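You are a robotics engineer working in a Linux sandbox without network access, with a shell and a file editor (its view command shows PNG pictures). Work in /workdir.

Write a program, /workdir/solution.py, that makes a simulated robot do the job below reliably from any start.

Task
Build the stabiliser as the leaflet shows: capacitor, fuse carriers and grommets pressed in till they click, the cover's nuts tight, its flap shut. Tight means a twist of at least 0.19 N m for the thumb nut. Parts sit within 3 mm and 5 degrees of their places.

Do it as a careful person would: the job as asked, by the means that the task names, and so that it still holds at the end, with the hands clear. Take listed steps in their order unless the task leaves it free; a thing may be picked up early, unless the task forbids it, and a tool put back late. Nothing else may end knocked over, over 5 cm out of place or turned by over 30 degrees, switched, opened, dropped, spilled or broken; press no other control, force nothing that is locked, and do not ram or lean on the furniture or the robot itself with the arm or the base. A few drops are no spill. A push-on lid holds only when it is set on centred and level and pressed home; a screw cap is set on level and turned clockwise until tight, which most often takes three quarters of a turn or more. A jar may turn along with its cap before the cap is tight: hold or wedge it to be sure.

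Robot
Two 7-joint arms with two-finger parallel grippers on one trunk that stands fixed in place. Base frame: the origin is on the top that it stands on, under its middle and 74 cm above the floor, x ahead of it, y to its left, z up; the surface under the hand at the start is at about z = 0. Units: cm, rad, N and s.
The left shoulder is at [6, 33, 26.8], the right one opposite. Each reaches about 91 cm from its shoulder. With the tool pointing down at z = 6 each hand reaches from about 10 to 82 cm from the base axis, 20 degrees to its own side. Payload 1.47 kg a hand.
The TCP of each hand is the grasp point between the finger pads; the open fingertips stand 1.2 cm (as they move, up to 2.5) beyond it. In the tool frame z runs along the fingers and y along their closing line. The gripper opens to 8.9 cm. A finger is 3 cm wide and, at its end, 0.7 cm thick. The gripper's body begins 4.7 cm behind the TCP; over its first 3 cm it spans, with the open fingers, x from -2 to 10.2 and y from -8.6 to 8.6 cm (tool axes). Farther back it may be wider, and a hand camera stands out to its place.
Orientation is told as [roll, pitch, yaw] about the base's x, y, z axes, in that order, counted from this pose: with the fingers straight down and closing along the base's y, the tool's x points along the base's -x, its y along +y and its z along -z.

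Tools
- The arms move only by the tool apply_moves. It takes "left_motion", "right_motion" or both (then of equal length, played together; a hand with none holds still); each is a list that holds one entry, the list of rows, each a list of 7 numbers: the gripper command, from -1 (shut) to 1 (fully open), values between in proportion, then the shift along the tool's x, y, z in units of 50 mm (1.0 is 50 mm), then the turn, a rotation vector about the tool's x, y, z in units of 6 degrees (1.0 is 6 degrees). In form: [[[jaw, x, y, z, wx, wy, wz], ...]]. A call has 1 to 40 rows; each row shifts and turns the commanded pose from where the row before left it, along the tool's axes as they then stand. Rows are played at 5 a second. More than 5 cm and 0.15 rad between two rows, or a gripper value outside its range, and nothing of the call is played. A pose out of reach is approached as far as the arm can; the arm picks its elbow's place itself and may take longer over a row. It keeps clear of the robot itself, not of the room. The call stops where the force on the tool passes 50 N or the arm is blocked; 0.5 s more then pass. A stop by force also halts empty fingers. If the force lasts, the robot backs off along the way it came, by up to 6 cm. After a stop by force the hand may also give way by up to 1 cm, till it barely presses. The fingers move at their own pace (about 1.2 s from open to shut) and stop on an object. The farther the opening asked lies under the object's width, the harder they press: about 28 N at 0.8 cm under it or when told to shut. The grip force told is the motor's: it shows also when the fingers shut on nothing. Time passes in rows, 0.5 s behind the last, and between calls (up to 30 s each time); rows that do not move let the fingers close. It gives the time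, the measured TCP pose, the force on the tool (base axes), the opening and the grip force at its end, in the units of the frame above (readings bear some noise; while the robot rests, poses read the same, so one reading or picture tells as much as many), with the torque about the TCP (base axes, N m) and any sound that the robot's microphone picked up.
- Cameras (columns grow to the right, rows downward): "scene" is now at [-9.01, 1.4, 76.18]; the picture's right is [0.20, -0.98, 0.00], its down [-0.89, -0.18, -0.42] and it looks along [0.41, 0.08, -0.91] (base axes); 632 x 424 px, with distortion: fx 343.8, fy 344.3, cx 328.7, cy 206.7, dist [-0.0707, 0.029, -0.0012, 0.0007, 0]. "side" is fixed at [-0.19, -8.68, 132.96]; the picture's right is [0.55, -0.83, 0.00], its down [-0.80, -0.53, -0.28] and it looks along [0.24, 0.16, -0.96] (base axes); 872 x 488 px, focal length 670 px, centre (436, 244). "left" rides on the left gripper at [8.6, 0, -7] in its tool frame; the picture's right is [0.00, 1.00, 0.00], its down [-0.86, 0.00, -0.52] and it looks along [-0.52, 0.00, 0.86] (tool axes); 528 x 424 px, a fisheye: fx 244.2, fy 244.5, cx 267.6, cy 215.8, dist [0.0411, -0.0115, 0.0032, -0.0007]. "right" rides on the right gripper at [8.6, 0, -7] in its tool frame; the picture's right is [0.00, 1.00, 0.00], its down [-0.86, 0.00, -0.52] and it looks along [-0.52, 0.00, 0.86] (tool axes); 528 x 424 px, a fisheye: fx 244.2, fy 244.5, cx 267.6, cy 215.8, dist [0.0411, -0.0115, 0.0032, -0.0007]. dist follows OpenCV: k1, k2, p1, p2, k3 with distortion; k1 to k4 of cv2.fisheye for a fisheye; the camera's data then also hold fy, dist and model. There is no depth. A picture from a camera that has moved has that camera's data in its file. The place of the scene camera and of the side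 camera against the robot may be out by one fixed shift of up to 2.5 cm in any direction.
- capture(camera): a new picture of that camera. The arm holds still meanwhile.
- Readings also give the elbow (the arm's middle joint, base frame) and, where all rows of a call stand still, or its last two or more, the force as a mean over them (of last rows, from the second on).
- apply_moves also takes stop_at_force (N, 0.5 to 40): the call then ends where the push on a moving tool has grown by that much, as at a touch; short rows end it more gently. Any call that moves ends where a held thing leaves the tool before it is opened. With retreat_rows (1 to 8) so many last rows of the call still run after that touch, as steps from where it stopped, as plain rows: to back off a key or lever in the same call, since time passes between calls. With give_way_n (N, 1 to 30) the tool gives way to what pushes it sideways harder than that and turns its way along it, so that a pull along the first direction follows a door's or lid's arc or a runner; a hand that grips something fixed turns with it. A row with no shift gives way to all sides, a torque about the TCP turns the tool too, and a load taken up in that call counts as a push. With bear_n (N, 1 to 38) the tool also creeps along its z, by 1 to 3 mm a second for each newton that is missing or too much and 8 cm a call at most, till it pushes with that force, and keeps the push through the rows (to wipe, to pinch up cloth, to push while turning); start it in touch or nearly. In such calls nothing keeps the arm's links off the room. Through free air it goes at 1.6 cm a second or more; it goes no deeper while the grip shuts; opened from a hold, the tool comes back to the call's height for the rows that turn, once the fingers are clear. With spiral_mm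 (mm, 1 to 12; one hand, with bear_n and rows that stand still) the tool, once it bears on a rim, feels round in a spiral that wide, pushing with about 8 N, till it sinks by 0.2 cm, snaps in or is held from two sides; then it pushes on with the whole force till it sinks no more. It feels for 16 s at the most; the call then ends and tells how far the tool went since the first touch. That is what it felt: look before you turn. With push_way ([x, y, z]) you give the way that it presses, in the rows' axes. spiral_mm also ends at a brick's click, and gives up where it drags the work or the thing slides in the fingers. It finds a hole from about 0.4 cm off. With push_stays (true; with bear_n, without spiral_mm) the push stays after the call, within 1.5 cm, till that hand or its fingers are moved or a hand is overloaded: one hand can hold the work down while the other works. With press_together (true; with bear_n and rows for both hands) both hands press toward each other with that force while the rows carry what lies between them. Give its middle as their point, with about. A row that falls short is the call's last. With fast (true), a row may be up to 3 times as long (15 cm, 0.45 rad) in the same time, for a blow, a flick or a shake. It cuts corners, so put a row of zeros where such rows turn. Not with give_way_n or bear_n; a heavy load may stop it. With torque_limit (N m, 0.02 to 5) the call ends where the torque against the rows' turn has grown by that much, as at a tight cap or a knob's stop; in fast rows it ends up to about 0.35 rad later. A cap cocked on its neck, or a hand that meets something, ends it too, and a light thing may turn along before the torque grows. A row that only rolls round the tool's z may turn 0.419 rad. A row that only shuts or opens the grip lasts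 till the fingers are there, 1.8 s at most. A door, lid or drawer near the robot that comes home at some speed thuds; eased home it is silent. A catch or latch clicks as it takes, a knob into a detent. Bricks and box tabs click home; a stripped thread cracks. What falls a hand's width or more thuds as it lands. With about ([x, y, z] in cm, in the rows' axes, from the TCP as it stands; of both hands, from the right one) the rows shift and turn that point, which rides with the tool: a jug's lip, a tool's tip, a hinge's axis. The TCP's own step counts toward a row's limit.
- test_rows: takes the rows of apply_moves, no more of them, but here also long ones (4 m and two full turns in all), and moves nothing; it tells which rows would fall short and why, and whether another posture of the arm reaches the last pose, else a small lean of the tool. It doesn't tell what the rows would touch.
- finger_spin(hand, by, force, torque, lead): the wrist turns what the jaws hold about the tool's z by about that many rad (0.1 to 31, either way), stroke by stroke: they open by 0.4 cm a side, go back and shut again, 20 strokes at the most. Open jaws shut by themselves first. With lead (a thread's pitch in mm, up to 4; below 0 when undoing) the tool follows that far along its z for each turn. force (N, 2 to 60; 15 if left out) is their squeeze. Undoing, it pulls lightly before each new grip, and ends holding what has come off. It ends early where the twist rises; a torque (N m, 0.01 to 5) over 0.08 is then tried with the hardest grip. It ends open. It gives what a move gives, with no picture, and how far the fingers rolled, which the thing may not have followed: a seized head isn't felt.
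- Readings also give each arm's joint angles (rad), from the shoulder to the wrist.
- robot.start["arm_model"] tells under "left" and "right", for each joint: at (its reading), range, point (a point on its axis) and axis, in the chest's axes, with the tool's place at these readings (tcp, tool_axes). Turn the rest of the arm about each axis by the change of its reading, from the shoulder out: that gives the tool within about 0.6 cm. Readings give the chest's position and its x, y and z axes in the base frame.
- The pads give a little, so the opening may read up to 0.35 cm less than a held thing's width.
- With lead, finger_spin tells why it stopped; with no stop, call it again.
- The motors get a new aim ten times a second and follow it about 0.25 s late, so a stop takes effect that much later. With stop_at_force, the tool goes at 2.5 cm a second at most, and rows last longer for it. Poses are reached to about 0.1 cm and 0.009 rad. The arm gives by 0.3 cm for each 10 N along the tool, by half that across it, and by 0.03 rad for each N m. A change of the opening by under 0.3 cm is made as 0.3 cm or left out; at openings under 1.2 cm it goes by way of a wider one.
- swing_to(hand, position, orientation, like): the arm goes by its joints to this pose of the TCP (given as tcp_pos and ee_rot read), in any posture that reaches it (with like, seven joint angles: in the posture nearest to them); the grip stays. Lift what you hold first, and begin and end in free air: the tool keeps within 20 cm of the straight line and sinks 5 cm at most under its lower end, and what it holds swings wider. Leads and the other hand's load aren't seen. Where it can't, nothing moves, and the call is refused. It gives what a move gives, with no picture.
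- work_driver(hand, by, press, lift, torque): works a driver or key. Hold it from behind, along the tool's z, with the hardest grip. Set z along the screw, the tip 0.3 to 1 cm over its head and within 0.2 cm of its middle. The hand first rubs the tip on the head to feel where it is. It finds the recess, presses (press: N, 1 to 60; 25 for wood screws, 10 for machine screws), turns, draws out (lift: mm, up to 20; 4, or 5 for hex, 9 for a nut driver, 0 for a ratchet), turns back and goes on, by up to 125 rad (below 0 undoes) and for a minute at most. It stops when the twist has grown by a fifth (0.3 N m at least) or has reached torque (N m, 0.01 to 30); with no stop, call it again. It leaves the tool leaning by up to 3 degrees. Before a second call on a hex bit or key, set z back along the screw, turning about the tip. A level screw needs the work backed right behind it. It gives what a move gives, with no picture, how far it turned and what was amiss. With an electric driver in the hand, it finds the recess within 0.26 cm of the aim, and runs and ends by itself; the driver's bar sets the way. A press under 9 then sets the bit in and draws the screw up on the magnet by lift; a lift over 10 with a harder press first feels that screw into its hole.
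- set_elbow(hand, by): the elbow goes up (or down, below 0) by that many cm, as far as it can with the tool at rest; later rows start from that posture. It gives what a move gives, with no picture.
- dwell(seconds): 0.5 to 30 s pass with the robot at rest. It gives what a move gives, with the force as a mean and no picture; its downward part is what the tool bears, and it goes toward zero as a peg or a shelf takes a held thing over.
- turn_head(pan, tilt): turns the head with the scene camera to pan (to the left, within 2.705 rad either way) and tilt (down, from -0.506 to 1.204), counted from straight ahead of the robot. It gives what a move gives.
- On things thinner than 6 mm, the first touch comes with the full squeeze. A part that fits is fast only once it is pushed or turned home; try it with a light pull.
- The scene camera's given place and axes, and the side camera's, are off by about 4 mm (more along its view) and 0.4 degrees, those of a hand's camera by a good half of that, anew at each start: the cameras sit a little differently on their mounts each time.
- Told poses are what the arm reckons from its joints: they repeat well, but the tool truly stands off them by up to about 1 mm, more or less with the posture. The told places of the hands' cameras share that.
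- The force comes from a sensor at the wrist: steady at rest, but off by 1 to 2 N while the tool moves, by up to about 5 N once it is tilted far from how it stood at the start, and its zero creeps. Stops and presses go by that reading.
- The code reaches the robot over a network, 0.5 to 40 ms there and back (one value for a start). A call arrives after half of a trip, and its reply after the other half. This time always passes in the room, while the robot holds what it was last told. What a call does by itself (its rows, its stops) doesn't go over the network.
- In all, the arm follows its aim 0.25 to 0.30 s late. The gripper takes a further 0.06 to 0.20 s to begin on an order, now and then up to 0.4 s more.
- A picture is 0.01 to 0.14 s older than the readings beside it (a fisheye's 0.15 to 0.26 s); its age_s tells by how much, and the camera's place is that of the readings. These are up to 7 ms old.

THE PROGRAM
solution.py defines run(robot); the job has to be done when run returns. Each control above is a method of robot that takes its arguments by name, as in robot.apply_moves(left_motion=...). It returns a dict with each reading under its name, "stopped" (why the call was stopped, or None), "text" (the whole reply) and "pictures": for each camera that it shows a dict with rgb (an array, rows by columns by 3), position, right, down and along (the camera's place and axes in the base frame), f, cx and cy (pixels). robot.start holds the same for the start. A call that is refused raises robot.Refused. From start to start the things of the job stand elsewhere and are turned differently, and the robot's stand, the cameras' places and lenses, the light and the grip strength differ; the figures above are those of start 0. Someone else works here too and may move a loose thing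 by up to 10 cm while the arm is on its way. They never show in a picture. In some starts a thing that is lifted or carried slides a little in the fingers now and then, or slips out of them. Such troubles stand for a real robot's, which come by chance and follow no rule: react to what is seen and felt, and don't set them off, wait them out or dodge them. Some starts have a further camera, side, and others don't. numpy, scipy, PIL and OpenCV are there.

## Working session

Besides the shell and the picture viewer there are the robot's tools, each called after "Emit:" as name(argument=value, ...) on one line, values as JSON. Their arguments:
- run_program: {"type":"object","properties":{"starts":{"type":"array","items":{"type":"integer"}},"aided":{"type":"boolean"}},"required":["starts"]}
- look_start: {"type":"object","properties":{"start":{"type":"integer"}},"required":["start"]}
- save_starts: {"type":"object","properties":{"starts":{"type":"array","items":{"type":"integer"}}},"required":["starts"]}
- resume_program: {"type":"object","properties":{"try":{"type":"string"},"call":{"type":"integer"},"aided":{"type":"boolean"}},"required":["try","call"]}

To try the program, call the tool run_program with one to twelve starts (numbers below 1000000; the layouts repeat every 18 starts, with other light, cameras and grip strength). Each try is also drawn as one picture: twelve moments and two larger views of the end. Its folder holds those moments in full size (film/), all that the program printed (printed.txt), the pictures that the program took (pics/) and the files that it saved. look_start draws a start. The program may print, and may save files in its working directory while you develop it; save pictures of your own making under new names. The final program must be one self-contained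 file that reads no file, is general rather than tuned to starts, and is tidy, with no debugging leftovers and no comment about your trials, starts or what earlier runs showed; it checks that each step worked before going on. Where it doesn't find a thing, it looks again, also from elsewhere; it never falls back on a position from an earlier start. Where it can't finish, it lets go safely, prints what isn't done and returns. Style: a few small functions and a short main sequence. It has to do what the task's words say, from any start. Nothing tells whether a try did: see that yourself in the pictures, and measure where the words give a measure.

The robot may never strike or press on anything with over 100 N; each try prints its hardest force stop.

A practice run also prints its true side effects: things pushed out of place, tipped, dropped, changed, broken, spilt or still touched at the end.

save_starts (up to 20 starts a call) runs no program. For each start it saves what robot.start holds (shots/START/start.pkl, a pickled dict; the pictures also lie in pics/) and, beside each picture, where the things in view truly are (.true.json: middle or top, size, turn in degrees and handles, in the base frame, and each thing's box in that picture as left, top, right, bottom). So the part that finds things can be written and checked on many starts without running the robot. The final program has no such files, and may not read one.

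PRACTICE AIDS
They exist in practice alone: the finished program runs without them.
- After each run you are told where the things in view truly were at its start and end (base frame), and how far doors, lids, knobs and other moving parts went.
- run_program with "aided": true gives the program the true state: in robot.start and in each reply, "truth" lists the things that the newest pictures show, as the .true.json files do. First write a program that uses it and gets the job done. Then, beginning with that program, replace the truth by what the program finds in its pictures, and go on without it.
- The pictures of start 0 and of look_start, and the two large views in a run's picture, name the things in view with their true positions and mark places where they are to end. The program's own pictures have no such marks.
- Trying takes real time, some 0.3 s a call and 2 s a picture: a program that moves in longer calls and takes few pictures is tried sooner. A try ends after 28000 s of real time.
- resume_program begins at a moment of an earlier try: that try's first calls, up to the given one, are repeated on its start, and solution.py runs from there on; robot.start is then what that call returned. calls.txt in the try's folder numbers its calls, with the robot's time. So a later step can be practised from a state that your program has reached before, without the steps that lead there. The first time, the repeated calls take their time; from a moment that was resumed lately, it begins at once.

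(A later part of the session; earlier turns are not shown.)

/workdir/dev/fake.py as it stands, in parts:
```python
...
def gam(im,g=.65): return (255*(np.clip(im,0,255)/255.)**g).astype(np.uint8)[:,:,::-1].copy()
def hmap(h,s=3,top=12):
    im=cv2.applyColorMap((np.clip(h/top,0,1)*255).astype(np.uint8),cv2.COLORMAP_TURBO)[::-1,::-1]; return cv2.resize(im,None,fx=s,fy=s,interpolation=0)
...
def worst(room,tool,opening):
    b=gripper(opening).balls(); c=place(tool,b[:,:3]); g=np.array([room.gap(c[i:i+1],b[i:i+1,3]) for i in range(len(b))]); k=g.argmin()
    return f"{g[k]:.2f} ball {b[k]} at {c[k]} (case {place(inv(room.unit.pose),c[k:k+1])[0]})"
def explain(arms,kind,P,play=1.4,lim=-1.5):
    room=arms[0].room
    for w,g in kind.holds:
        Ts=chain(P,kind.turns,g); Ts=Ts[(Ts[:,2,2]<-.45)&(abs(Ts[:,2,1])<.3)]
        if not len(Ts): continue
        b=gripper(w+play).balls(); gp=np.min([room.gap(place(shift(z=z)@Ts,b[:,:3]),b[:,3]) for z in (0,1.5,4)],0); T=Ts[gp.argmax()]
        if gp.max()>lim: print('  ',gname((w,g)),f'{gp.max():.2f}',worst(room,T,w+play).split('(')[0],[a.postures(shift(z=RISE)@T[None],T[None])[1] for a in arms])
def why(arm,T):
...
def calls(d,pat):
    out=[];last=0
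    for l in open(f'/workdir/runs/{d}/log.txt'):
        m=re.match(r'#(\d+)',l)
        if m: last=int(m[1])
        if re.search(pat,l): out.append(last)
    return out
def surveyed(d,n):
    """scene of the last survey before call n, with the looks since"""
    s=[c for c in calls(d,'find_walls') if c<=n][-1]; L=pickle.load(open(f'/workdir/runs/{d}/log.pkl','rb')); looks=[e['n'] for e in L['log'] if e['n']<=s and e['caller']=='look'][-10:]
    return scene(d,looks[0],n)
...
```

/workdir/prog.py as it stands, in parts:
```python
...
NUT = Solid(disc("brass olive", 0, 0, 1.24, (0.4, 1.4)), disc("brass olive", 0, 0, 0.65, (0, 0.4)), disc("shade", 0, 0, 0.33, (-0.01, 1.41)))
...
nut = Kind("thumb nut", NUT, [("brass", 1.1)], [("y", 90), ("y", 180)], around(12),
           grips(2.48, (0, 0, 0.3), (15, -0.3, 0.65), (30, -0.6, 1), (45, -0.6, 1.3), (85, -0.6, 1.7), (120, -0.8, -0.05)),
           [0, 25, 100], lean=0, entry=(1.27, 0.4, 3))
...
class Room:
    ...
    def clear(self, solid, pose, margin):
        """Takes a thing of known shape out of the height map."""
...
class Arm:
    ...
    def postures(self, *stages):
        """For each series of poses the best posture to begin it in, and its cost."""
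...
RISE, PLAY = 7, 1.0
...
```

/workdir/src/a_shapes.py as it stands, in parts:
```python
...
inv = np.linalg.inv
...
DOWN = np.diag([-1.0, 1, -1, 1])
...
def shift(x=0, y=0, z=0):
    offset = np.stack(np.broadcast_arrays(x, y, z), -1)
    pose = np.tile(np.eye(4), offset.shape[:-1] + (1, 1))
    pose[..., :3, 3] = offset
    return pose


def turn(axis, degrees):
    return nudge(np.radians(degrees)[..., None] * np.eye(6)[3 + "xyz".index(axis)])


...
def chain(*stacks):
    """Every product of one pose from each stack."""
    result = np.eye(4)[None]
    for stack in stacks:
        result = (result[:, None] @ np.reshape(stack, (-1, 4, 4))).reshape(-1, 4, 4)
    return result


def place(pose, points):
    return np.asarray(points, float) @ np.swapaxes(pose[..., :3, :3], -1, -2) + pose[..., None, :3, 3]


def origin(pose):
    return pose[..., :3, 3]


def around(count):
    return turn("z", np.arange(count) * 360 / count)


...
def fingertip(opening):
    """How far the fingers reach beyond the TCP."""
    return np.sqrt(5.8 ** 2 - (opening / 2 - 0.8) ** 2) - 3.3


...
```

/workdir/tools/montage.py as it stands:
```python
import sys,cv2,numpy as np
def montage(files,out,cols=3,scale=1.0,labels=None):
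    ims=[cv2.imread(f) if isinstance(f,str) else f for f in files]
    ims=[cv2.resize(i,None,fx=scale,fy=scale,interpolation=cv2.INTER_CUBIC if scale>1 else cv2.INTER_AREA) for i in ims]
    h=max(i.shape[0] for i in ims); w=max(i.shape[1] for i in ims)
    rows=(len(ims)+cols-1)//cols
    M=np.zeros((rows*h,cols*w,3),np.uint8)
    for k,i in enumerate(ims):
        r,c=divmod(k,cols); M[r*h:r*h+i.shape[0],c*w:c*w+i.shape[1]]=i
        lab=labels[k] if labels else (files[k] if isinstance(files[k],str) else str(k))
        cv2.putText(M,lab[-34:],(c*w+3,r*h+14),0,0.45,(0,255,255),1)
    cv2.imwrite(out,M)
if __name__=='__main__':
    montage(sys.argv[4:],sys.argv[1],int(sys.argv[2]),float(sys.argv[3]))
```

View /workdir/v/m.png

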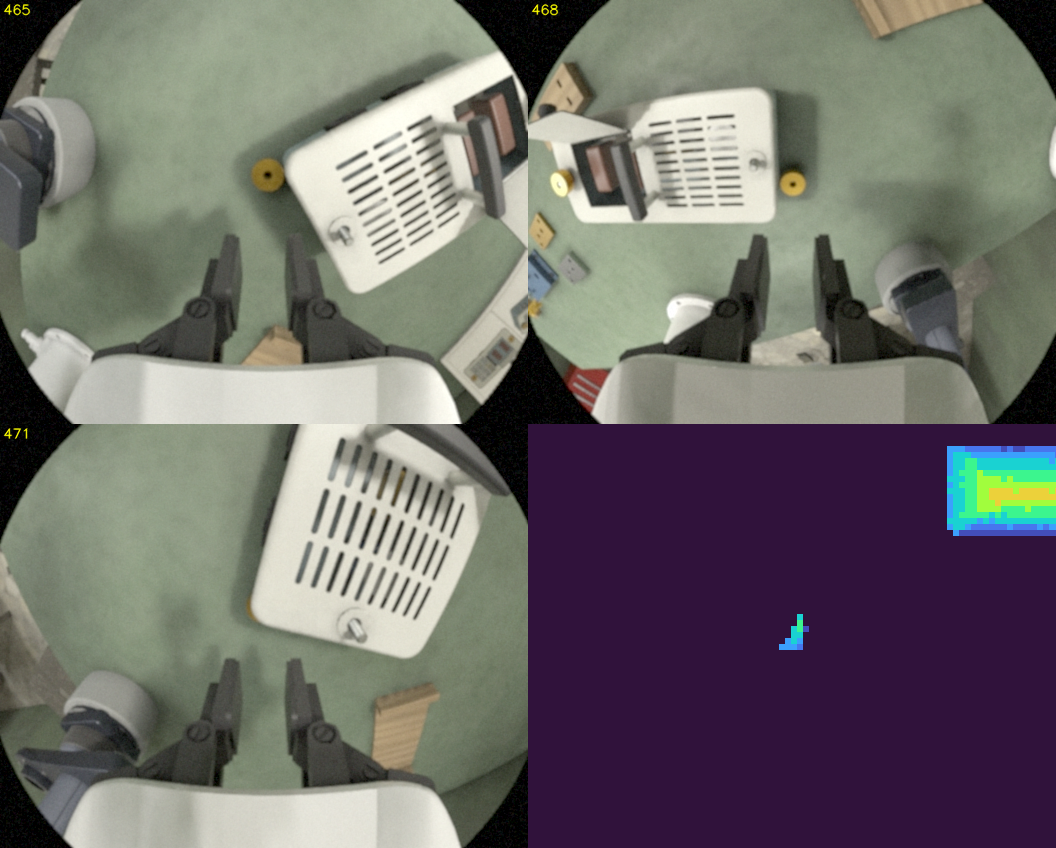

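```bash
cd /workdir && grep -B7 "fingers met" runs/024_start36/log.txt | grep -vE "dwell|capture" | cut -c1-230; cat > /tmp/a.py <<'E'
from fake import *
d='024_start36'
room,arms,vs=surveyed(d,468)
P=shift(19.62,7.38,0); room.clear(NUT,P,.9)
print(place(inv(room.unit.pose),[[19.62,7.38,0]]))
explain(arms,nut,P[None],PLAY)
T=chain(P[None],nut.turns,nut.holds[0][1])
for t in T[:6]: print(worst(room,t,2.48+PLAY))
print(nut.holds[0][1],fingertip(2.48),fingertip(3.48))
E
tools/py /tmp/a.py; sed -n '/^def gripper/,/^$/p;/^def fingertip/,/^$/p' src/a_shapes.py
```

```text
  choose [14.2s] 6.2 left w2.48 lean15 cam0.3 [40.79  4.21  0.53]; 6.5 left w2.48 lean15 cam-0.3 [41.    4.    0.01]; 6.8 right w2.48 lean15 cam-0.3 [40.79  4.21  0.53]; 7.2 right w2.48 lean15 cam0.3 [41.    4.    0.01]
#570 swing r t=1268.1 p=[19.4, 7.13, 10.08] F=[0.1, 0.3, -0.1] w=1.52 dq=0.11 q=[ 1.08 -0.06  0.17  2.62 -0.17  0.34 -2.73]   
  refine [0.0s] thumb nut c=[19.61  7.4   0.71] yaw=-90.0 up=[0. 0. 1.] share=0.86 moved=[-0. -0. -0.] [-0.  -0.   2.8] truth [19.6, 7.4, 0.7] yaw -75.0 tilt 0
#573 apply r t=1270.8 p=[19.61, 7.11, 8.49] F=[1.2, -2.7, 7.7] w=3.61    
#574 apply r t=1271.8 p=[19.53, 7.07, 8.41] F=[-1.3, -0.5, 2.1] w=3.57  {'stop_at_force': 8} STOP stopped in row 2 (right hand): the force on the tool changed by as muc 
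  TROUBLE Trouble the fingers met something < ['pick', 'fetch', 'screw_on']
--
  choose [1.1s] 1.9 right w2.48 lean0 cam0.0 ; 1.9 right w2.48 lean0 cam0.0 ; 3.5 left w2.48 lean0 cam0.0 ; 3.5 left w2.48 lean0 cam0.0 
#709 swing r t=1523.0 p=[19.65, 7.41, 9.79] F=[0.1, 0.2, -0.3] w=3.5 dq=0.08 q=[ 1.17  0.07  0.08  2.38 -0.01  0.7  -2.57]   
  refine [0.0s] thumb nut c=[19.6   7.39  0.71] yaw=-171.9 up=[-0.  0.  1.] share=0.81 moved=[-0.01 -0.   -0.  ] [-0.  -0.  -0.9] truth [19.6, 7.4, 0.7] yaw -75.0 tilt 0
#712 apply r t=1525.8 p=[19.27, 8.05, 8.67] F=[-7.1, 3.6, 14.0] w=3.8    
#713 apply r t=1526.8 p=[19.3, 7.96, 8.58] F=[-0.2, -2.3, 2.4] w=3.61  {'stop_at_force': 8} STOP stopped in row 2 (right hand): the force on the tool changed by as muc 
  TROUBLE Trouble the fingers met something < ['pick', 'fetch', 'screw_on']
[[12.29 -4.01  0.  ]]
   w2.48l0 -0.16 0.09 ball [-1.15 -2.09  1.97  0.35] at [22.    7.33  0.81]  [array([1.44]), array([1.29])]
   w2.48l0 -0.16 0.07 ball [ 9.  -0.  -8.   2.2] at [24.12 15.17 10.78]  [array([1.29]), array([0.34])]
   w2.48l15u -0.07 -0.07 ball [1.15 2.09 2.07 0.35] at [22.08  7.46  1.34]  [array([0.53]), array([1.6])]
   w2.48l15d -0.07 -0.07 ball [-1.15 -2.09  2.07  0.35] at [22.08  7.46  1.34]  [array([0.65]), array([1.74])]
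   w2.48l30u -0.35 -0.15 ball [1.15 2.09 2.07 0.35] at [22.13  7.54  1.93]  [array([0.86]), array([2.25])]
   w2.48l30d -0.35 -0.15 ball [-1.15 -2.09  2.07  0.35] at [22.13  7.54  1.93]  [array([0.65]), array([2.12])]
   w2.48l45u -0.14 0.12 ball [1.15 2.09 2.07 0.35] at [21.99  7.31  2.4 ]  [array([2.19]), array([3.36])]
   w2.48l45d -0.14 0.12 ball [-1.15 -2.09  2.07  0.35] at [21.99  7.31  2.4 ]  [array([1.5]), array([2.59])]
-0.67 ball [ 0.    2.94 -2.98  1.  ] at [19.62 10.32  5.76] (case [ 9.74 -5.47  5.76])
-0.11 ball [-1.15  2.09  1.97  0.35] at [19.57  9.76  0.81] (case [10.24 -5.24  0.81])
0.09 ball [-1.15 -2.09  1.97  0.35] at [22.    7.33  0.81] (case [11.14 -1.92  0.81])
-1.05 ball [ 0.   -3.74 -2.98  1.  ] at [23.36  7.38  5.76] (case [10.42 -0.77  5.76])
-0.65 ball [ 0.87 -2.37 -0.95  0.63] at [22.11  7.8   3.73] (case [10.68 -2.07  3.74])
-0.70 ball [-0.87 -2.37  1.    0.63] at [20.04  9.87  1.78] (case [ 9.92 -4.88  1.79])
[[-1.    0.    0.    0.  ]
 [ 0.    1.    0.    0.  ]
 [ 0.    0.   -1.    2.78]
 [ 0.    0.    0.    1.  ]] 2.483286263016902 2.4233207144104725
def fingertip(opening):
    """How far the fingers reach beyond the TCP."""
    return np.sqrt(5.8 ** 2 - (opening / 2 - 0.8) ** 2) - 3.3

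def gripper(opening):
    tip, pad = fingertip(opening), opening / 2
    fingers = [box("black", span(0, x), (side * (pad + near), side * (pad + far)), (tip - back, tip - front))
               for side in (-1, 1)
               for x, near, far, front, back in ((1.5, 0, 0.7, 0, 0.8), (1.5, 0, 1.25, 0.8, 4),
                                                 (1, 0.2, 3, 4, 6.4), (1, 1.3, 4.7, 6, 8.6))]
    return Solid(*fingers,
                 box("white", span(0, 3), span(0, 5.8), (-11, -4.4)), box("white", span(0, 4.3), span(0, 5.5), (-17, -9)),
                 box("white", (-6.6, -2.6), span(0, 2.6), (-13.6, -7.1)),
                 box("black", (6.8, 11.2), span(0, 2.2), (-10.2, -5.8)), box("black", (3, 8.5), span(0, 1.9), (-13.3, -8.5)))
```

```bash
cd /workdir && n=$(grep -n "== STEP screw_on" runs/024_start52/log.txt | tail -1 | cut -d: -f1); tail -n +$n runs/024_start52/log.txt | grep -E "match|refine|TROUBLE|STOP|choose|snatch|find_walls|apply" | grep -vE "case n|q=-" | cut -c1-175 | awk 'NR<=75'
```

```text
  match [0.2s] thumb nut n=3 c=[ 32.98 -20.44   0.71] up=[0. 0. 1.] q=0.15 s=[56, 54, 54]
  match [0.3s] thumb nut n=3 c=[10.56 29.55  1.24] up=[-1.  0.  0.] q=0.14 s=[38, 36, 26]
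  match [0.3s] thumb nut n=3 c=[44.64 43.47  1.24] up=[-1.  0.  0.] q=0.01 s=[6, 1, -1]
  match [0.3s] thumb nut n=3 c=[47.46 42.89  0.71] up=[0. 0. 1.] q=0.07 s=[35, 32, 18]
  match [0.3s] thumb nut n=3 c=[36.53 32.5   0.71] up=[-0.  0. -1.] q=0.30 s=[149, 143, 90]
  match [0.3s] thumb nut n=3 c=[11.28 34.16  1.24] up=[-1.  0.  0.] q=0.03 s=[13, 3, -6]
  match [0.1s] thumb nut n=1 c=[45.34 44.06  0.71] up=[0. 0. 1.] q=0.42 s=[73, 64, 49]
  match [0.1s] thumb nut n=1 c=[36.77 32.68  0.71] up=[-0.  0. -1.] q=0.43 s=[49, 48, 46]
  match [0.1s] thumb nut n=1 c=[10.63 37.02  1.24] up=[-1.  0.  0.] q=0.19 s=[16, 13, 4]
  match [0.2s] thumb nut n=2 c=[36.76 32.6   0.71] up=[-0.  0. -1.] q=0.28 s=[63, 60, 46]
  match [0.4s] thumb nut n=2 c=[36.77 32.6   0.72] up=[ 0.01  0.   -1.  ] q=0.28 s=[63, 61, 48] raised
  refine [0.0s] thumb nut c=[36.86 32.7   0.71] yaw=42.3 up=[ 0.  0. -1.] share=0.21 moved=[0.1 0.1 0. ] [ 0.  -0.  -1.8] truth [23.2, -10.5, 7.6] yaw 63.0 tilt 0
  refine [0.0s] thumb nut c=[36.89 32.71  0.71] yaw=45.3 up=[ 0. -0.  1.] share=0.22 moved=[ 0.15  0.03 -0.  ] [ 0.  -0.   0.2] truth [23.2, -10.5, 7.6] yaw 63.0 tilt 0
  TROUBLE Trouble no thumb nut is to be seen < ['find', 'fetch', 'screw_on']
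#760 apply l t=1576.7 p=[32.22, -14.33, 16.01] F=[0.4, 1.2, -0.1] w=4.76    
  find_walls [0.0s] -69.1 79.3
  refine [0.2s] case c=[ 32.62 -12.38   6.63] yaw=-15.4 up=[ 0. -0.  1.] share=0.87 moved=[-0.06  0.02  0.  ] [-0.  -0.  -0.7] truth [32.5, -13.0, 4.1] yaw -15.0 tilt 0
  match [0.2s] thumb nut n=2 c=[44.05 43.34  0.71] up=[0. 0. 1.] q=0.22 s=[116, 110, 86]
  match [0.3s] thumb nut n=3 c=[ 33.1  -20.48   0.71] up=[0. 0. 1.] q=0.54 s=[207, 198, 162]
  match [0.3s] thumb nut n=3 c=[10.68 29.63  1.24] up=[-1.  0.  0.] q=0.12 s=[32, 26, 13]
  match [0.2s] thumb nut n=3 c=[47.05 39.53  0.71] up=[0. 0. 1.] q=0.18 s=[110, 91, 69]
  match [0.3s] thumb nut n=3 c=[25.57 27.44  0.71] up=[0. 0. 1.] q=0.11 s=[48, 44, 31]
  match [0.3s] thumb nut n=3 c=[11.23 34.29  1.24] up=[-1.  0.  0.] q=0.03 s=[14, 8, -3]
  match [0.1s] thumb nut n=1 c=[ 33.01 -20.5    0.71] up=[0. 0. 1.] q=0.68 s=[83, 79, 50]
  match [0.2s] thumb nut n=2 c=[ 33.02 -20.5    0.71] up=[0. 0. 1.] q=0.67 s=[157, 149, 112]
  match [0.4s] thumb nut n=2 c=[ 33.01 -20.5    1.  ] up=[-0.08 -0.03  1.  ] q=0.67 s=[159, 157, 114] raised
  refine [0.0s] thumb nut c=[ 32.98 -20.48   0.71] yaw=9.4 up=[-0. -0.  1.] share=0.81 moved=[-0.05  0.02  0.  ] [-0.   0.   6.9] truth [32.9, -20.4, 0.7] yaw 143.0 tilt 0
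  refine [0.0s] thumb nut c=[ 32.97 -20.48   0.71] yaw=3.6 up=[-0. -0. -1.] share=0.59 moved=[ 0.03 -0.07  0.  ] [0.  0.  2.1] truth [32.9, -20.4, 0.7] yaw 143.0 tilt 0
  choose [14.0s] NONE
  TROUBLE NoWay no arm can get there < ['first_of', 'approach', 'pick']
  snatches [5.1s] SNATCH 3.9 left w3.1; 4.2 left w3.1; 4.2 left w3.0
#810 apply l t=1672.6 p=[31.96, -22.28, 8.13] F=[0.1, 1.5, 0.0] w=4.06    
#811 apply l t=1675.3 p=[31.87, -22.36, 3.2] F=[0.0, 1.4, 0.2] w=4.06  {'stop_at_force': 8}  
#812 apply l t=1677.3 p=[31.88, -22.36, 3.21] F=[0.3, 1.4, 0.3] w=0.0    
#813 apply l t=1679.5 p=[31.88, -22.35, 3.19] F=[0.1, 1.4, 0.0] w=4.1    
  TROUBLE Trouble the fingers missed the thumb nut < ['pick', 'fetch', 'screw_on']
#814 apply l t=1682.5 p=[31.86, -22.31, 15.95] F=[0.2, 1.4, 0.0] w=4.1    
  find_walls [0.0s] -69.1 79.3
  refine [0.2s] case c=[ 32.62 -12.37   6.63] yaw=-15.4 up=[ 0. -0.  1.] share=0.90 moved=[-0.08  0.11  0.  ] [-0.  -0.  -0.1] truth [32.5, -13.0, 4.1] yaw -15.0 tilt 0
  match [0.3s] thumb nut n=3 c=[10.95 34.36  0.71] up=[0. 0. 1.] q=0.23 s=[133, 119, 92]
  match [0.3s] thumb nut n=3 c=[ 33.16 -20.19   1.24] up=[-1.  0.  0.] q=0.42 s=[116, 85, 77]
  match [0.1s] thumb nut n=1 c=[35.74 66.15  0.71] up=[0. 0. 1.] q=0.48 s=[100, 93, 89]
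  match [0.1s] thumb nut n=1 c=[27.69 66.17  0.71] up=[0. 0. 1.] q=0.49 s=[97, 91, 85]
  match [0.3s] thumb nut n=3 c=[11.29 30.92  1.24] up=[-1.  0.  0.] q=0.11 s=[31, 30, 24]
  match [0.3s] thumb nut n=3 c=[25.6  27.44  0.71] up=[0. 0. 1.] q=0.13 s=[49, 42, 29]
  match [0.1s] thumb nut n=1 c=[27.93 66.87  0.71] up=[-0.  0. -1.] q=0.37 s=[51, 50, 49]
  match [0.1s] thumb nut n=1 c=[36.57 67.28  1.24] up=[-1.  0.  0.] q=0.29 s=[32, 26, 25]
  match [0.1s] thumb nut n=1 c=[34.71 67.35  1.24] up=[-1.  0.  0.] q=0.31 s=[34, 29, 28]
  match [0.2s] thumb nut n=2 c=[35.26 66.63  0.71] up=[0. 0. 1.] q=0.39 s=[105, 99, 90]
  match [0.4s] thumb nut n=2 c=[35.49 66.75  4.07] up=[-0.2  -0.01  0.98] q=0.46 s=[125, 121, 92] raised
  refine [0.0s] thumb nut c=[35.52 66.82  4.41] yaw=-151.0 up=[-0.34  0.02  0.94] share=0.24 moved=[0.03 0.07 0.33] [ 2.4 -8.2  1.6] truth [23.2, -10.5, 7.6] yaw 63.0 tilt 0
  refine [0.0s] thumb nut c=[35.33 66.94  4.74] yaw=8.4 up=[ 0.24  0.11 -0.96] share=0.33 moved=[-0.11  0.12  0.73] [ -4.2 -10.7  -3.3] truth [23.2, -10.5, 7.6] yaw 63.0 tilt 
  match [0.1s] thumb nut n=1 c=[ 33.26 -19.85   0.71] up=[0. 0. 1.] q=0.54 s=[69, 68, 51]
  match [0.1s] thumb nut n=1 c=[ 27.91 -15.14   0.71] up=[0. 0. 1.] q=0.33 s=[64, 60, 44]
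  match [0.1s] thumb nut n=1 c=[ 33.6  -16.71   0.71] up=[-0.  0. -1.] q=0.25 s=[58, 57, 45]
  match [0.2s] thumb nut n=2 c=[ 33.35 -19.78   0.71] up=[0. 0. 1.] q=0.58 s=[131, 129, 104]
  match [0.4s] thumb nut n=2 c=[ 33.32 -19.9    0.88] up=[ 0.01 -0.13  0.99] q=0.58 s=[134, 131, 107] raised
  refine [0.0s] thumb nut c=[ 33.27 -19.73   0.71] yaw=-27.1 up=[ 0. -0.  1.] share=0.74 moved=[-0.08  0.04 -0.  ] [ -0.   -0.  -19.8] truth [33.3, -19.6, 0.7] yaw 126.0 tilt 
  refine [0.0s] thumb nut c=[ 33.25 -19.71   0.71] yaw=-157.8 up=[ 0.  0. -1.] share=0.55 moved=[0.01 0.02 0.  ] [ 0.   0.  -6.5] truth [33.3, -19.6, 0.7] yaw 126.0 tilt 0
  choose [14.0s] NONE
  TROUBLE NoWay no arm can get there < ['first_of', 'approach', 'pick']
  snatches [4.9s] SNATCH inf left w3.0; inf right w3.0; inf left w3.1
  TROUBLE NoWay no arm can get there < ['first_of', 'approach', 'pick']
  find_walls [0.0s] -69.1 79.3
  refine [0.2s] case c=[ 32.62 -12.43   6.62] yaw=-15.3 up=[-0. -0.  1.] share=0.86 moved=[-0.03  0.12 -0.  ] [-0.   0.  -0.4] truth [32.5, -13.0, 4.1] yaw -15.0 tilt 0
  match [0.3s] thumb nut n=3 c=[10.86 34.62  0.71] up=[0. 0. 1.] q=0.25 s=[154, 139, 103]
  match [0.3s] thumb nut n=3 c=[36.69 32.26  0.71] up=[-0.  0. -1.] q=0.34 s=[168, 165, 102]
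  match [0.3s] thumb nut n=3 c=[11.   31.1   0.71] up=[0. 0. 1.] q=0.25 s=[92, 81, 65]
  match [0.2s] thumb nut n=2 c=[35.47 66.08  0.71] up=[0. 0. 1.] q=0.53 s=[166, 162, 148]
  match [0.2s] thumb nut n=2 c=[27.71 66.12  0.71] up=[0. 0. 1.] q=0.44 s=[177, 174, 170]
  match [0.3s] thumb nut n=3 c=[ 33.26 -19.93   0.71] up=[0. 0. 1.] q=0.39 s=[142, 139, 134]
  match [0.1s] thumb nut n=1 c=[36.72 32.58  0.71] up=[0. 0. 1.] q=0.47 s=[58, 56, 42]
  match [0.1s] thumb nut n=1 c=[45.36 30.62  0.71] up=[0. 0. 1.] q=0.32 s=[52, 51, 34]
  match [0.1s] thumb nut n=1 c=[45.3  44.91  0.71] up=[0. 0. 1.] q=0.25 s=[35, 29, 26]
  match [0.2s] thumb nut n=2 c=[36.73 32.57  0.71] up=[0. 0. 1.] q=0.25 s=[58, 57, 51]
```

```bash
cd /workdir && cat > /tmp/a.py <<'E'
from fake import *
d='024_start52'
ns=calls(d,'SNATCH'); print(ns)
out=[]
for n,c in zip(ns[:2],([32.98,-20.48],[33.27,-19.73])):
    room,arms,vs=surveyed(d,n)
    P=shift(*c,0); room.clear(NUT,P,.9)
    print(place(inv(room.unit.pose),[[*c,0]]))
    h=hmap(room.height,16,8); cy,cx=int((72-c[0])/.5*16),int((80-c[1])/.5*16); h=h[cy-212:cy+212,cx-264:cx+264].copy(); cv2.circle(h,(264,212),40,(255,255,255),1)
    out.append(np.hstack([gam(vs[-1].rgb),h]))
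    T=chain(shift(*c,.35)@turn('z',-15.3+90),shift([0,.8,1.1]),shift(-.8*np.sin(np.radians([0,20,-20])),0,1.5*abs(np.sin(np.radians([0,20,-20]))))@turn('y',np.array([0,20,-20])),around(2),DOWN@shift(z=-fingertip(2.6)))
    for t in T: print(origin(t),t[:3,2],worst(room,t,3.6)) if n==ns[1] else 0
cv2.imwrite('/workdir/v/m.png',np.vstack(out))
E
tools/py /tmp/a.py;  sed -n '/def balls/,/^$/p' src/a_shapes.py
```

```text
[803, 863, 1030]
[[ 2.49 -7.18 -0.  ]]
[[ 2.58 -6.39 -0.  ]]
[ 33.27 -19.73   2.83] [ 0.  0. -1.] -0.65 ball [-0.88 -2.42 -0.96  0.62] at [ 35.84 -19.53   3.79] (case [ 5.   -5.51  3.79])
[ 33.27 -19.73   2.83] [ 0.  0. -1.] -0.81 ball [ 9.  -0.  -8.   2.2] at [ 35.64 -11.05  10.83] (case [ 2.57  2.61 10.83])
[ 33.42 -19.18   3.19] [-0.09 -0.33 -0.94] -2.45 ball [ 0.   2.8 -7.4  3. ] at [ 31.39 -16.    10.15] (case [-0.22 -3.29 10.15])
[ 33.42 -19.18   3.19] [-0.09 -0.33 -0.94] -2.45 ball [ 0.  -2.8 -7.4  3. ] at [ 31.39 -16.    10.15] (case [-0.22 -3.29 10.15])
[ 33.12 -20.28   3.19] [ 0.09  0.33 -0.94] -1.35 ball [ 9.  -0.  -8.   2.2] at [ 30.16 -31.08   7.63] (case [  2.6  -18.15   7.63])
[ 33.12 -20.28   3.19] [ 0.09  0.33 -0.94] -0.21 ball [0.   2.42 0.34 0.62] at [ 35.49 -20.81   2.87] (case [ 5.01 -6.84  2.87])
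[ 33.48 -18.96   2.83] [ 0.  0. -1.] -0.95 ball [ 0.   -3.8  -2.59  1.  ] at [ 37.15 -19.96   5.42] (case [ 6.38 -5.58  5.41])
[ 33.48 -18.96   2.83] [ 0.  0. -1.] -0.95 ball [ 0.    3.8  -2.59  1.  ] at [ 37.15 -19.96   5.42] (case [ 6.38 -5.58  5.41])
[ 33.63 -18.4    3.19] [-0.09 -0.33 -0.94] -2.53 ball [ 0.   2.8 -7.4  3. ] at [ 31.6  -15.22  10.15] (case [-0.22 -2.49 10.15])
[ 33.63 -18.4    3.19] [-0.09 -0.33 -0.94] -2.53 ball [ 0.  -2.8 -7.4  3. ] at [ 31.6  -15.22  10.15] (case [-0.22 -2.49 10.15])
[ 33.33 -19.51   3.19] [ 0.09  0.33 -0.94] -1.53 ball [ 9.  -0.  -8.   2.2] at [ 30.38 -30.31   7.63] (case [  2.59 -17.35   7.63])
[ 33.33 -19.51   3.19] [ 0.09  0.33 -0.94] -0.71 ball [ 0.88  2.42 -0.31  0.62] at [ 35.86 -19.46   3.78] (case [ 5.   -5.44  3.78])
[ 33.56 -18.67   2.83] [ 0.  0. -1.] -1.18 ball [ 0.   -3.   -2.59  1.  ] at [ 36.45 -19.46   5.42] (case [ 5.58 -5.28  5.41])
[ 33.56 -18.67   2.83] [ 0.  0. -1.] -1.18 ball [ 0.    3.   -2.59  1.  ] at [ 36.45 -19.46   5.42] (case [ 5.58 -5.28  5.41])
[ 33.71 -18.12   3.19] [-0.09 -0.33 -0.94] -2.52 ball [ 0.   2.8 -7.4  3. ] at [ 31.68 -14.94  10.15] (case [-0.23 -2.19 10.15])
[ 33.71 -18.12   3.19] [-0.09 -0.33 -0.94] -2.52 ball [ 0.  -2.8 -7.4  3. ] at [ 31.68 -14.94  10.15] (case [-0.23 -2.19 10.15])
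[ 33.41 -19.22   3.19] [ 0.09  0.33 -0.94] -1.64 ball [ 9.  -0.  -8.   2.2] at [ 30.46 -30.02   7.63] (case [  2.59 -17.05   7.63])
[ 33.41 -19.22   3.19] [ 0.09  0.33 -0.94] -0.79 ball [ 0.88  2.42 -0.96  0.62] at [ 35.88 -19.39   4.4 ] (case [ 5.   -5.36  4.39])
    def balls(self, least=0.0):
        """Balls (x, y, z, radius) that fill the shape."""
        rows = []
        for middle, half in zip(self.middle, self.half):
            radius = max(half.min(), least)
            room = np.maximum(half - radius, 0)
            steps = [np.linspace(-r, r, int(np.ceil(1.3 * r / radius)) + 1) for r in room]
            rows += [[*(middle + offset), radius] for offset in itertools.product(*steps)]
        return np.array(rows)
```

View /workdir/v/m.png

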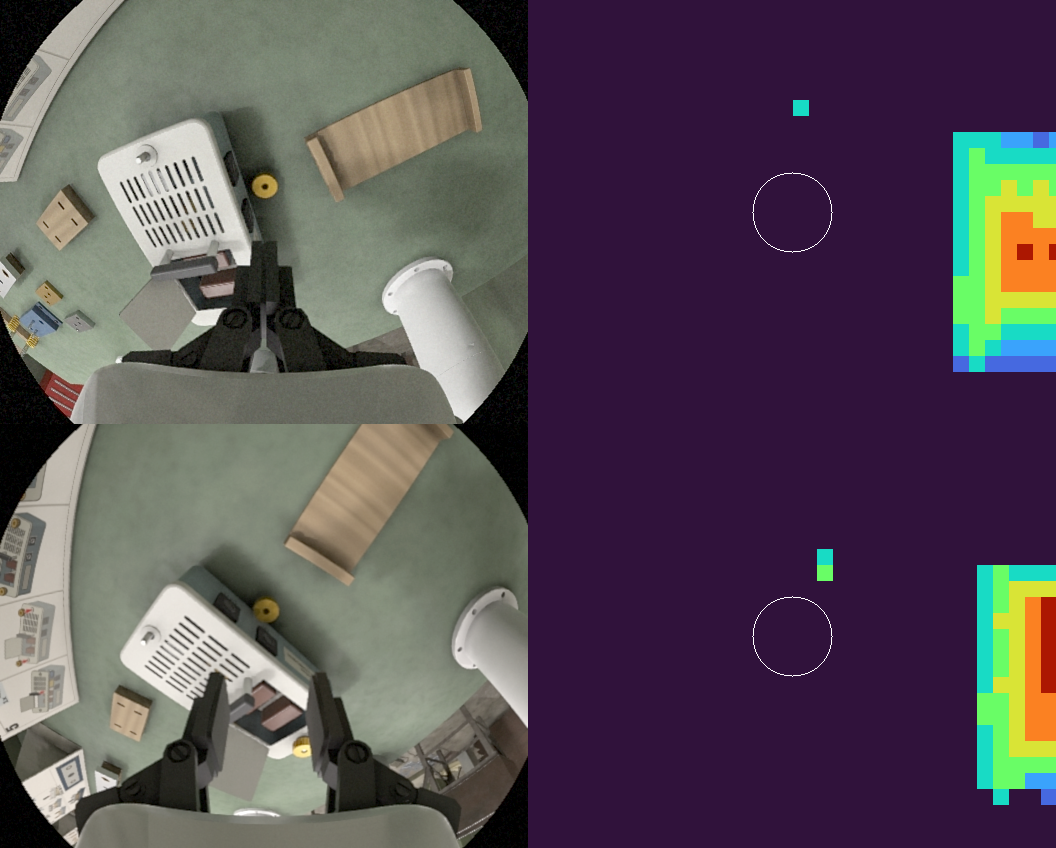

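```bash
cd /workdir && cat > /tmp/a.py <<'E'
from fake import *
d='024_start53'
n=calls(d,'find_walls')[-1]
room,arms,vs=surveyed(d,n); unit=room.unit
print(room.right,origin(unit.pose))
arc = [(4.77 - 4.8 * np.cos(angle), 9.35 + 4.8 * np.sin(angle)) for angle in np.radians([75, 55, 35, 15, 0])]
track = shift(-6.3, *np.transpose([(10, 19), (10, 14), *arc, (0, 8.8)]))
for arm, roll in itertools.product(arms, (90, -90)):
    path = unit.pose @ track @ turn("z", roll) @ DOWN
    print(arm.side,roll,[arm.postures(p[None])[1] for p in path[[0,1,-1]]],origin(path[0]),worst(room,path[0],0),worst(room,path[1],0))
    why(arm,path[1])
cv2.imwrite('/workdir/v/m.png',np.vstack([cv2.resize(hmap(room.height,3,28),(1056,495)),np.hstack([gam(vs[0].rgb),gam(vs[5].rgb)])]))
E
tools/py /tmp/a.py
```

```text
-58.7 [ 34.5  -12.91  -0.  ]
left 90 [array([0.14]), array([inf]), array([0.18])] [44.48 -6.58 19.  ] -1.87 ball [-4.6  0.6 -9.1  2. ] at [49.08 -5.96 28.1 ] (case [-6.9 14.6 28.1]) -1.57 ball [ -0.3  -1.5 -13.    4. ] at [44.78 -8.08 27.  ] (case [-4.8 10.3 27. ])
    left [ 0.8   0.36  0.    1.83 -0.    0.95 -2.34] slack 0.72 room/wall/other/self [-1.37 19.33 19.16 29.37]
    left [ 0.14  0.47  0.76  1.82 -0.38  1.   -2.08] slack 0.97 room/wall/other/self [-1.37 17.81 19.16 26.71]
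    left [ 1.46  0.47 -0.76  1.82  0.38  1.   -2.59] slack 0.46 room/wall/other/self [-1.37 19.33 18.71 29.72]
    left [-1.52 -0.58  2.16  1.81  0.55  1.06 -2.7 ] slack 0.35 room/wall/other/self [-1.37 19.33 18.09 27.42]
    left [ 3.11 -0.58 -2.16  1.81 -0.55  1.06 -1.98] slack -0.06 room/wall/other/self [-1.37 16.82 19.16 29.13]
left -90 [array([0.35]), array([inf]), array([0.37])] [44.48 -6.58 19.  ] -1.20 ball [ 9.  -0.  -8.   2.2] at [53.48 -6.55 27.  ] (case [-6.3 19.  27. ]) -1.57 ball [  0.3   1.5 -13.    4. ] at [44.78 -8.08 27.  ] (case [-4.8 10.3 27. ])
    left [ 0.8   0.36 -0.    1.83  0.    0.95  0.8 ] slack 1.33 room/wall/other/self [-1.38 19.31 19.17 29.38]
    left [ 0.14  0.47  0.76  1.82 -0.38  1.    1.06] slack 1.34 room/wall/other/self [-1.38 17.8  19.17 26.72]
    left [ 1.46  0.47 -0.76  1.82  0.38  1.    0.55] slack 1.34 room/wall/other/self [-1.38 19.31 18.71 29.73]
    left [-1.52 -0.58  2.16  1.81  0.55  1.06  0.44] slack 0.89 room/wall/other/self [-1.38 19.31 18.08 27.43]
    left [ 3.11 -0.58 -2.16  1.81 -0.55  1.06  1.17] slack -0.06 room/wall/other/self [-1.38 16.81 19.16 29.13]
right 90 [array([0.14]), array([inf]), array([0.19])] [44.48 -6.58 19.  ] -1.87 ball [-4.6  0.6 -9.1  2. ] at [49.08 -5.96 28.1 ] (case [-6.9 14.6 28.1]) -1.57 ball [ -0.3  -1.5 -13.    4. ] at [44.78 -8.08 27.  ] (case [-4.8 10.3 27. ])
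    right [ 0.6   0.1  -0.    2.19  0.    0.85 -2.54] slack 0.51 room/wall/other/self [-1.38 17.59 28.22 25.93]
    right [-0.06  0.13  0.68  2.19 -0.11  0.86 -2.46] slack 0.59 room/wall/other/self [-1.38 15.78 28.22 21.29]
    right [ 1.27  0.13 -0.68  2.19  0.11  0.86 -2.62] slack 0.43 room/wall/other/self [-1.38 18.69 28.21 26.58]
    right [-0.59  0.3   1.24  2.18 -0.36  0.9  -2.28] slack 0.78 room/wall/other/self [-1.38 11.78 28.22 18.79]
    right [ 1.79  0.3  -1.24  2.18  0.36  0.9  -2.81] slack 0.24 room/wall/other/self [-1.38 17.37 28.21 27.02]
right -90 [array([0.33]), array([inf]), array([0.36])] [44.48 -6.58 19.  ] -1.20 ball [ 9.  -0.  -8.   2.2] at [53.48 -6.55 27.  ] (case [-6.3 19.  27. ]) -1.57 ball [  0.3   1.5 -13.    4. ] at [44.78 -8.08 27.  ] (case [-4.8 10.3 27. ])
    right [0.6  0.1  0.   2.19 0.   0.85 0.6 ] slack 0.97 room/wall/other/self [-1.38 17.59 28.21 25.93]
    right [-0.06  0.13  0.68  2.19 -0.11  0.86  0.68] slack 0.97 room/wall/other/self [-1.38 15.78 28.21 21.28]
    right [ 1.27  0.13 -0.68  2.19  0.11  0.86  0.52] slack 0.97 room/wall/other/self [-1.37 18.69 28.21 26.58]
    right [-0.59  0.3   1.24  2.18 -0.36  0.9   0.87] slack 0.98 room/wall/other/self [-1.38 11.79 28.21 18.78]
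    right [ 1.79  0.3  -1.24  2.18  0.36  0.9   0.33] slack 0.98 room/wall/other/self [-1.37 17.37 28.21 27.02]
```

View /workdir/v/m.png

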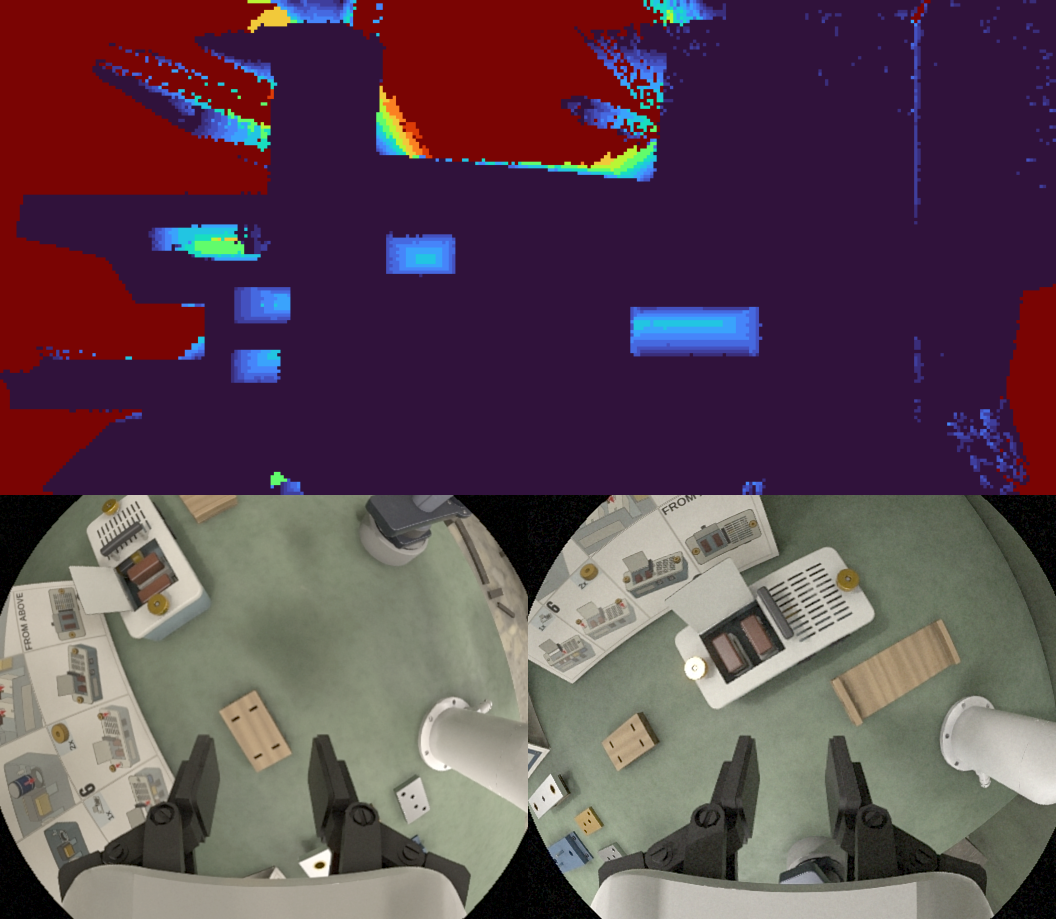

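```bash
cd /workdir && awk '/== STEP press_in fuse/,/== STEP press_in grom/' runs/024_start45/log.txt | grep -E "refine.* fuse|TROUBLE|STOP|choose|snatch|find_walls|apply" | grep -vE "case n|q=-" | cut -c1-215 | awk 'NR<=62'
```

```text
  refine [0.0s] fuse carrier c=[36.84  3.44  0.97] yaw=88.2 up=[-1. -0.  0.] share=0.64 moved=[ 0.01 -0.02 -0.  ] [ 0.  -0.   2.7] truth [36.8, 3.4, 1.0] yaw -170.0 tilt 90
  choose [2.3s] 6.2 right w4.6 lean90 cam-1.0 [35.77 -2.77  0.97]; 6.3 right w4.6 lean110 cam0.9 [35.77 -2.77  0.97]; 6.5 right w4.6 lean110 cam-0.9 [37.   -2.26  0.97]; 6.8 right w4.6 lean90 cam1.0 [35.77 -2.77  0.
  refine [0.0s] fuse carrier c=[36.84  3.47  0.97] yaw=67.0 up=[-1. -0.  0.] share=0.61 moved=[0.   0.03 0.  ] [ 0.  -0.  -0.1] truth [36.8, 3.4, 1.0] yaw -170.0 tilt 90
#103 apply r t=184.2 p=[36.3, 3.79, 7.57] F=[-0.2, -0.4, -0.3] w=5.64    
#104 apply r t=186.5 p=[36.49, 3.97, 4.45] F=[-0.1, -0.3, 0.2] w=5.64  {'stop_at_force': 8} STOP stopped in row 8 (right hand): the force on the tool changed by as muc 
  TROUBLE Trouble the fingers met something < ['pick', 'fetch', 'press_in']
#105 apply r t=189.3 p=[36.59, 3.97, 16.0] F=[-0.3, -0.3, -0.3] w=5.64    
  find_walls [0.0s] -58.7 79.7
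  refine [0.0s] fuse carrier c=[36.85  3.4   0.97] yaw=-77.1 up=[-1.  0. -0.] share=0.63 moved=[-0.02 -0.08 -0.  ] [-0.  -0.  -0.9] truth [36.8, 3.3, 1.0] yaw 94.0 tilt 90
  choose [2.3s] 6.3 right w4.6 lean90 cam-1.0 [35.77 -2.77  0.97]; 6.4 right w4.6 lean110 cam0.9 [35.77 -2.77  0.97]; 6.8 right w4.6 lean110 cam-0.9 [35.77 -2.77  0.97]; 6.8 right w4.6 lean90 cam1.0 [35.77 -2.77  0.
  refine [0.0s] fuse carrier c=[36.83  3.4   0.97] yaw=-43.3 up=[-1.  0. -0.] share=0.61 moved=[-0.01  0.    0.  ] [-0. -0.  0.] truth [36.8, 3.3, 1.0] yaw 94.0 tilt 90
#153 apply r t=264.9 p=[37.06, 3.25, 7.93] F=[0.0, -0.2, -0.3] w=5.64    
#154 apply r t=267.6 p=[37.01, 3.3, 2.96] F=[-0.2, -0.3, -0.5] w=5.64  {'stop_at_force': 8}  
#155 apply r t=269.2 p=[37.01, 3.3, 2.96] F=[-0.2, 0.0, 0.0] w=4.64    
#156 apply r t=271.2 p=[37.07, 3.29, 10.02] F=[0.0, -0.1, -0.8] w=4.6    
#158 apply r t=277.3 p=[36.87, -3.86, 4.42] F=[-0.2, -0.3, -0.6] w=4.6  {'stop_at_force': 6}  
#159 apply r t=279.7 p=[36.86, -3.84, 3.37] F=[-0.5, -0.3, 0.3] w=4.6  {'stop_at_force': 3} STOP stopped in row 10 (right hand): the force on the tool changed by as mu 
#160 apply r t=281.5 p=[36.86, -3.84, 3.36] F=[-0.1, -0.1, -0.1] w=5.6    
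#161 apply r t=283.7 p=[36.88, -3.88, 12.4] F=[-0.2, -0.4, -0.4] w=5.6    
  refine [0.0s] fuse carrier c=[34.51  7.96  1.74] yaw=-165.8 up=[ 0.  0. -1.] share=0.65 moved=[ 0.05 -0.    0.  ] [-0.   0.  -0.4] truth [34.5, 7.8, 1.8] yaw 15.0 tilt 180
  choose [2.4s] NONE
  TROUBLE NoWay no arm can get there < ['first_of', 'approach', 'pick']
  snatches [4.0s] SNATCH 3.9 right w3.2; 4.1 left w3.2; 4.3 right w3.8
#171 apply r t=306.1 p=[34.87, 9.39, 8.99] F=[-0.2, -0.2, 0.1] w=4.2    
#172 apply r t=308.9 p=[34.93, 9.43, 4.05] F=[-0.2, -0.3, -0.1] w=4.2  {'stop_at_force': 8}  
#173 apply r t=310.9 p=[34.97, 9.43, 4.08] F=[2.2, -1.2, 0.6] w=2.04    
#174 apply r t=312.9 p=[34.86, 9.4, 11.03] F=[-0.3, -0.3, -0.4] w=2.04    
#176 apply r t=317.8 p=[37.43, -2.43, 6.06] F=[-0.4, -0.5, 0.7] w=2.04  {'stop_at_force': 6} STOP stopped in row 11 (right hand): the force on the tool changed by as mu 
#177 apply r t=319.0 p=[37.42, -2.43, 6.06] F=[-0.5, -0.4, 0.7] w=2.04  {'stop_at_force': 3} STOP stopped in row 3 (right hand): the force on the tool changed by as muc 
#178 apply r t=321.4 p=[37.44, -2.56, 6.05] F=[-0.2, -0.3, -0.2] w=3.0    
#179 apply r t=323.5 p=[37.48, -2.49, 15.12] F=[-0.3, -0.2, -0.2] w=3.0    
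  refine [0.0s] fuse carrier c=[36.99 -3.86  0.97] yaw=72.3 up=[-1.  0. -0.] share=0.53 moved=[-0.04  0.03  0.  ] [ 0.  -0.  -1.2] truth [37.0, -4.0, 1.0] yaw -2.0 tilt 90
  choose [0.8s] 2.6 right w4.6 lean35 cam-0.6 ; 3.0 right w4.6 lean45 cam-0.7 ; 5.6 left w4.6 lean45 cam-0.7 
  refine [0.0s] fuse carrier c=[36.99 -3.85  0.97] yaw=71.4 up=[-1.  0. -0.] share=0.55 moved=[-0.    0.01  0.  ] [ 0.  -0.  -0.2] truth [37.0, -4.0, 1.0] yaw -2.0 tilt 90
#189 apply r t=341.1 p=[38.48, -5.54, 7.92] F=[-0.2, 0.1, -0.2] w=5.6    
#190 apply r t=343.9 p=[38.51, -5.34, 2.88] F=[-0.2, 0.1, -0.2] w=5.6  {'stop_at_force': 8}  
#191 apply r t=345.5 p=[38.49, -5.35, 2.87] F=[-0.4, -0.2, -0.2] w=4.96    
#192 apply r t=346.9 p=[38.49, -5.35, 2.87] F=[-0.5, -0.1, -0.5] w=5.64    
  TROUBLE Trouble the fingers missed the fuse carrier < ['pick', 'fetch', 'press_in']
#193 apply r t=349.8 p=[38.52, -5.41, 16.04] F=[-0.2, -0.1, -0.6] w=5.64    
  find_walls [0.0s] -58.7 79.3
  refine [0.0s] fuse carrier c=[37.07 -3.74  0.97] yaw=94.4 up=[-1.  0. -0.] share=0.53 moved=[ 0.01 -0.05  0.  ] [ 0.   0.  -1.6] truth [37.0, -3.8, 1.0] yaw -42.0 tilt 90
  refine [0.0s] fuse carrier c=[37.36 -4.03  1.73] yaw=139.4 up=[ 0. -0. -1.] share=0.28 moved=[-0.01 -0.02 -0.  ] [ 0.   0.  -0.8] truth [37.0, -3.8, 1.0] yaw -42.0 tilt 90
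  refine [0.0s] fuse carrier c=[37.53 -4.17  1.73] yaw=-30.6 up=[0. 0. 1.] share=0.27 moved=[-0.02 -0.19 -0.  ] [-0.  -0.   3.3] truth [37.0, -3.8, 1.0] yaw -42.0 tilt 90
  choose [0.7s] 3.1 right w4.6 lean45 cam-0.7 ; 5.5 left w4.6 lean45 cam-0.7 
  refine [0.0s] fuse carrier c=[37.06 -3.73  0.97] yaw=98.7 up=[-1.  0. -0.] share=0.52 moved=[-0.01  0.01  0.  ] [ 0.   0.  -0.2] truth [37.0, -3.8, 1.0] yaw -42.0 tilt 90
#235 apply r t=425.6 p=[38.61, -5.32, 7.93] F=[-0.5, 0.1, -0.1] w=5.64    
#236 apply r t=428.4 p=[38.67, -5.34, 2.89] F=[-0.4, 0.1, 0.0] w=5.64  {'stop_at_force': 8}  
#237 apply r t=430.0 p=[38.67, -5.35, 2.9] F=[-0.6, 0.2, 0.0] w=4.96    
#238 apply r t=431.4 p=[38.67, -5.35, 2.9] F=[-0.4, 0.3, 0.1] w=5.64    
  TROUBLE Trouble the fingers missed the fuse carrier < ['pick', 'fetch', 'press_in']
#239 apply r t=434.4 p=[38.67, -5.4, 15.97] F=[-0.5, 0.1, -0.3] w=5.64    
  find_walls [0.1s] -58.7 79.7
  refine [0.0s] fuse carrier c=[37.32 -3.87  3.81] yaw=-15.5 up=[-0.01  0.02 -1.  ] share=0.61 moved=[-0.01 -0.02  0.01] [-0.4  0.   2.1] truth [37.3, -4.0, 3.8] yaw -16.0 tilt 180
  refine [0.0s] fuse carrier c=[37.27 -3.86  2.59] yaw=-15.8 up=[-0.06 -0.01  1.  ] share=0.57 moved=[ 0.05 -0.03  0.18] [ 1.8 -0.4 -0.2] truth [37.3, -4.0, 3.8] yaw -16.0 tilt 180
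  choose [2.3s] NONE
  TROUBLE NoWay no arm can get there < ['first_of', 'approach', 'pick']
  snatches [11.6s] SNATCH 2.8 left w2.0; 2.8 right w2.0; 2.8 right w2.0
#288 apply r t=524.8 p=[37.22, -4.09, 11.48] F=[-0.7, -0.1, 0.3] w=2.92    
#289 apply r t=527.6 p=[37.23, -4.13, 6.58] F=[-0.7, 0.1, 0.5] w=2.92  {'stop_at_force': 8}  
#290 apply r t=529.4 p=[37.23, -4.12, 6.57] F=[-1.0, 0.2, 0.4] w=2.0    
#291 apply r t=531.4 p=[37.19, -4.22, 13.49] F=[-0.7, 0.0, 0.0] w=2.0    
```

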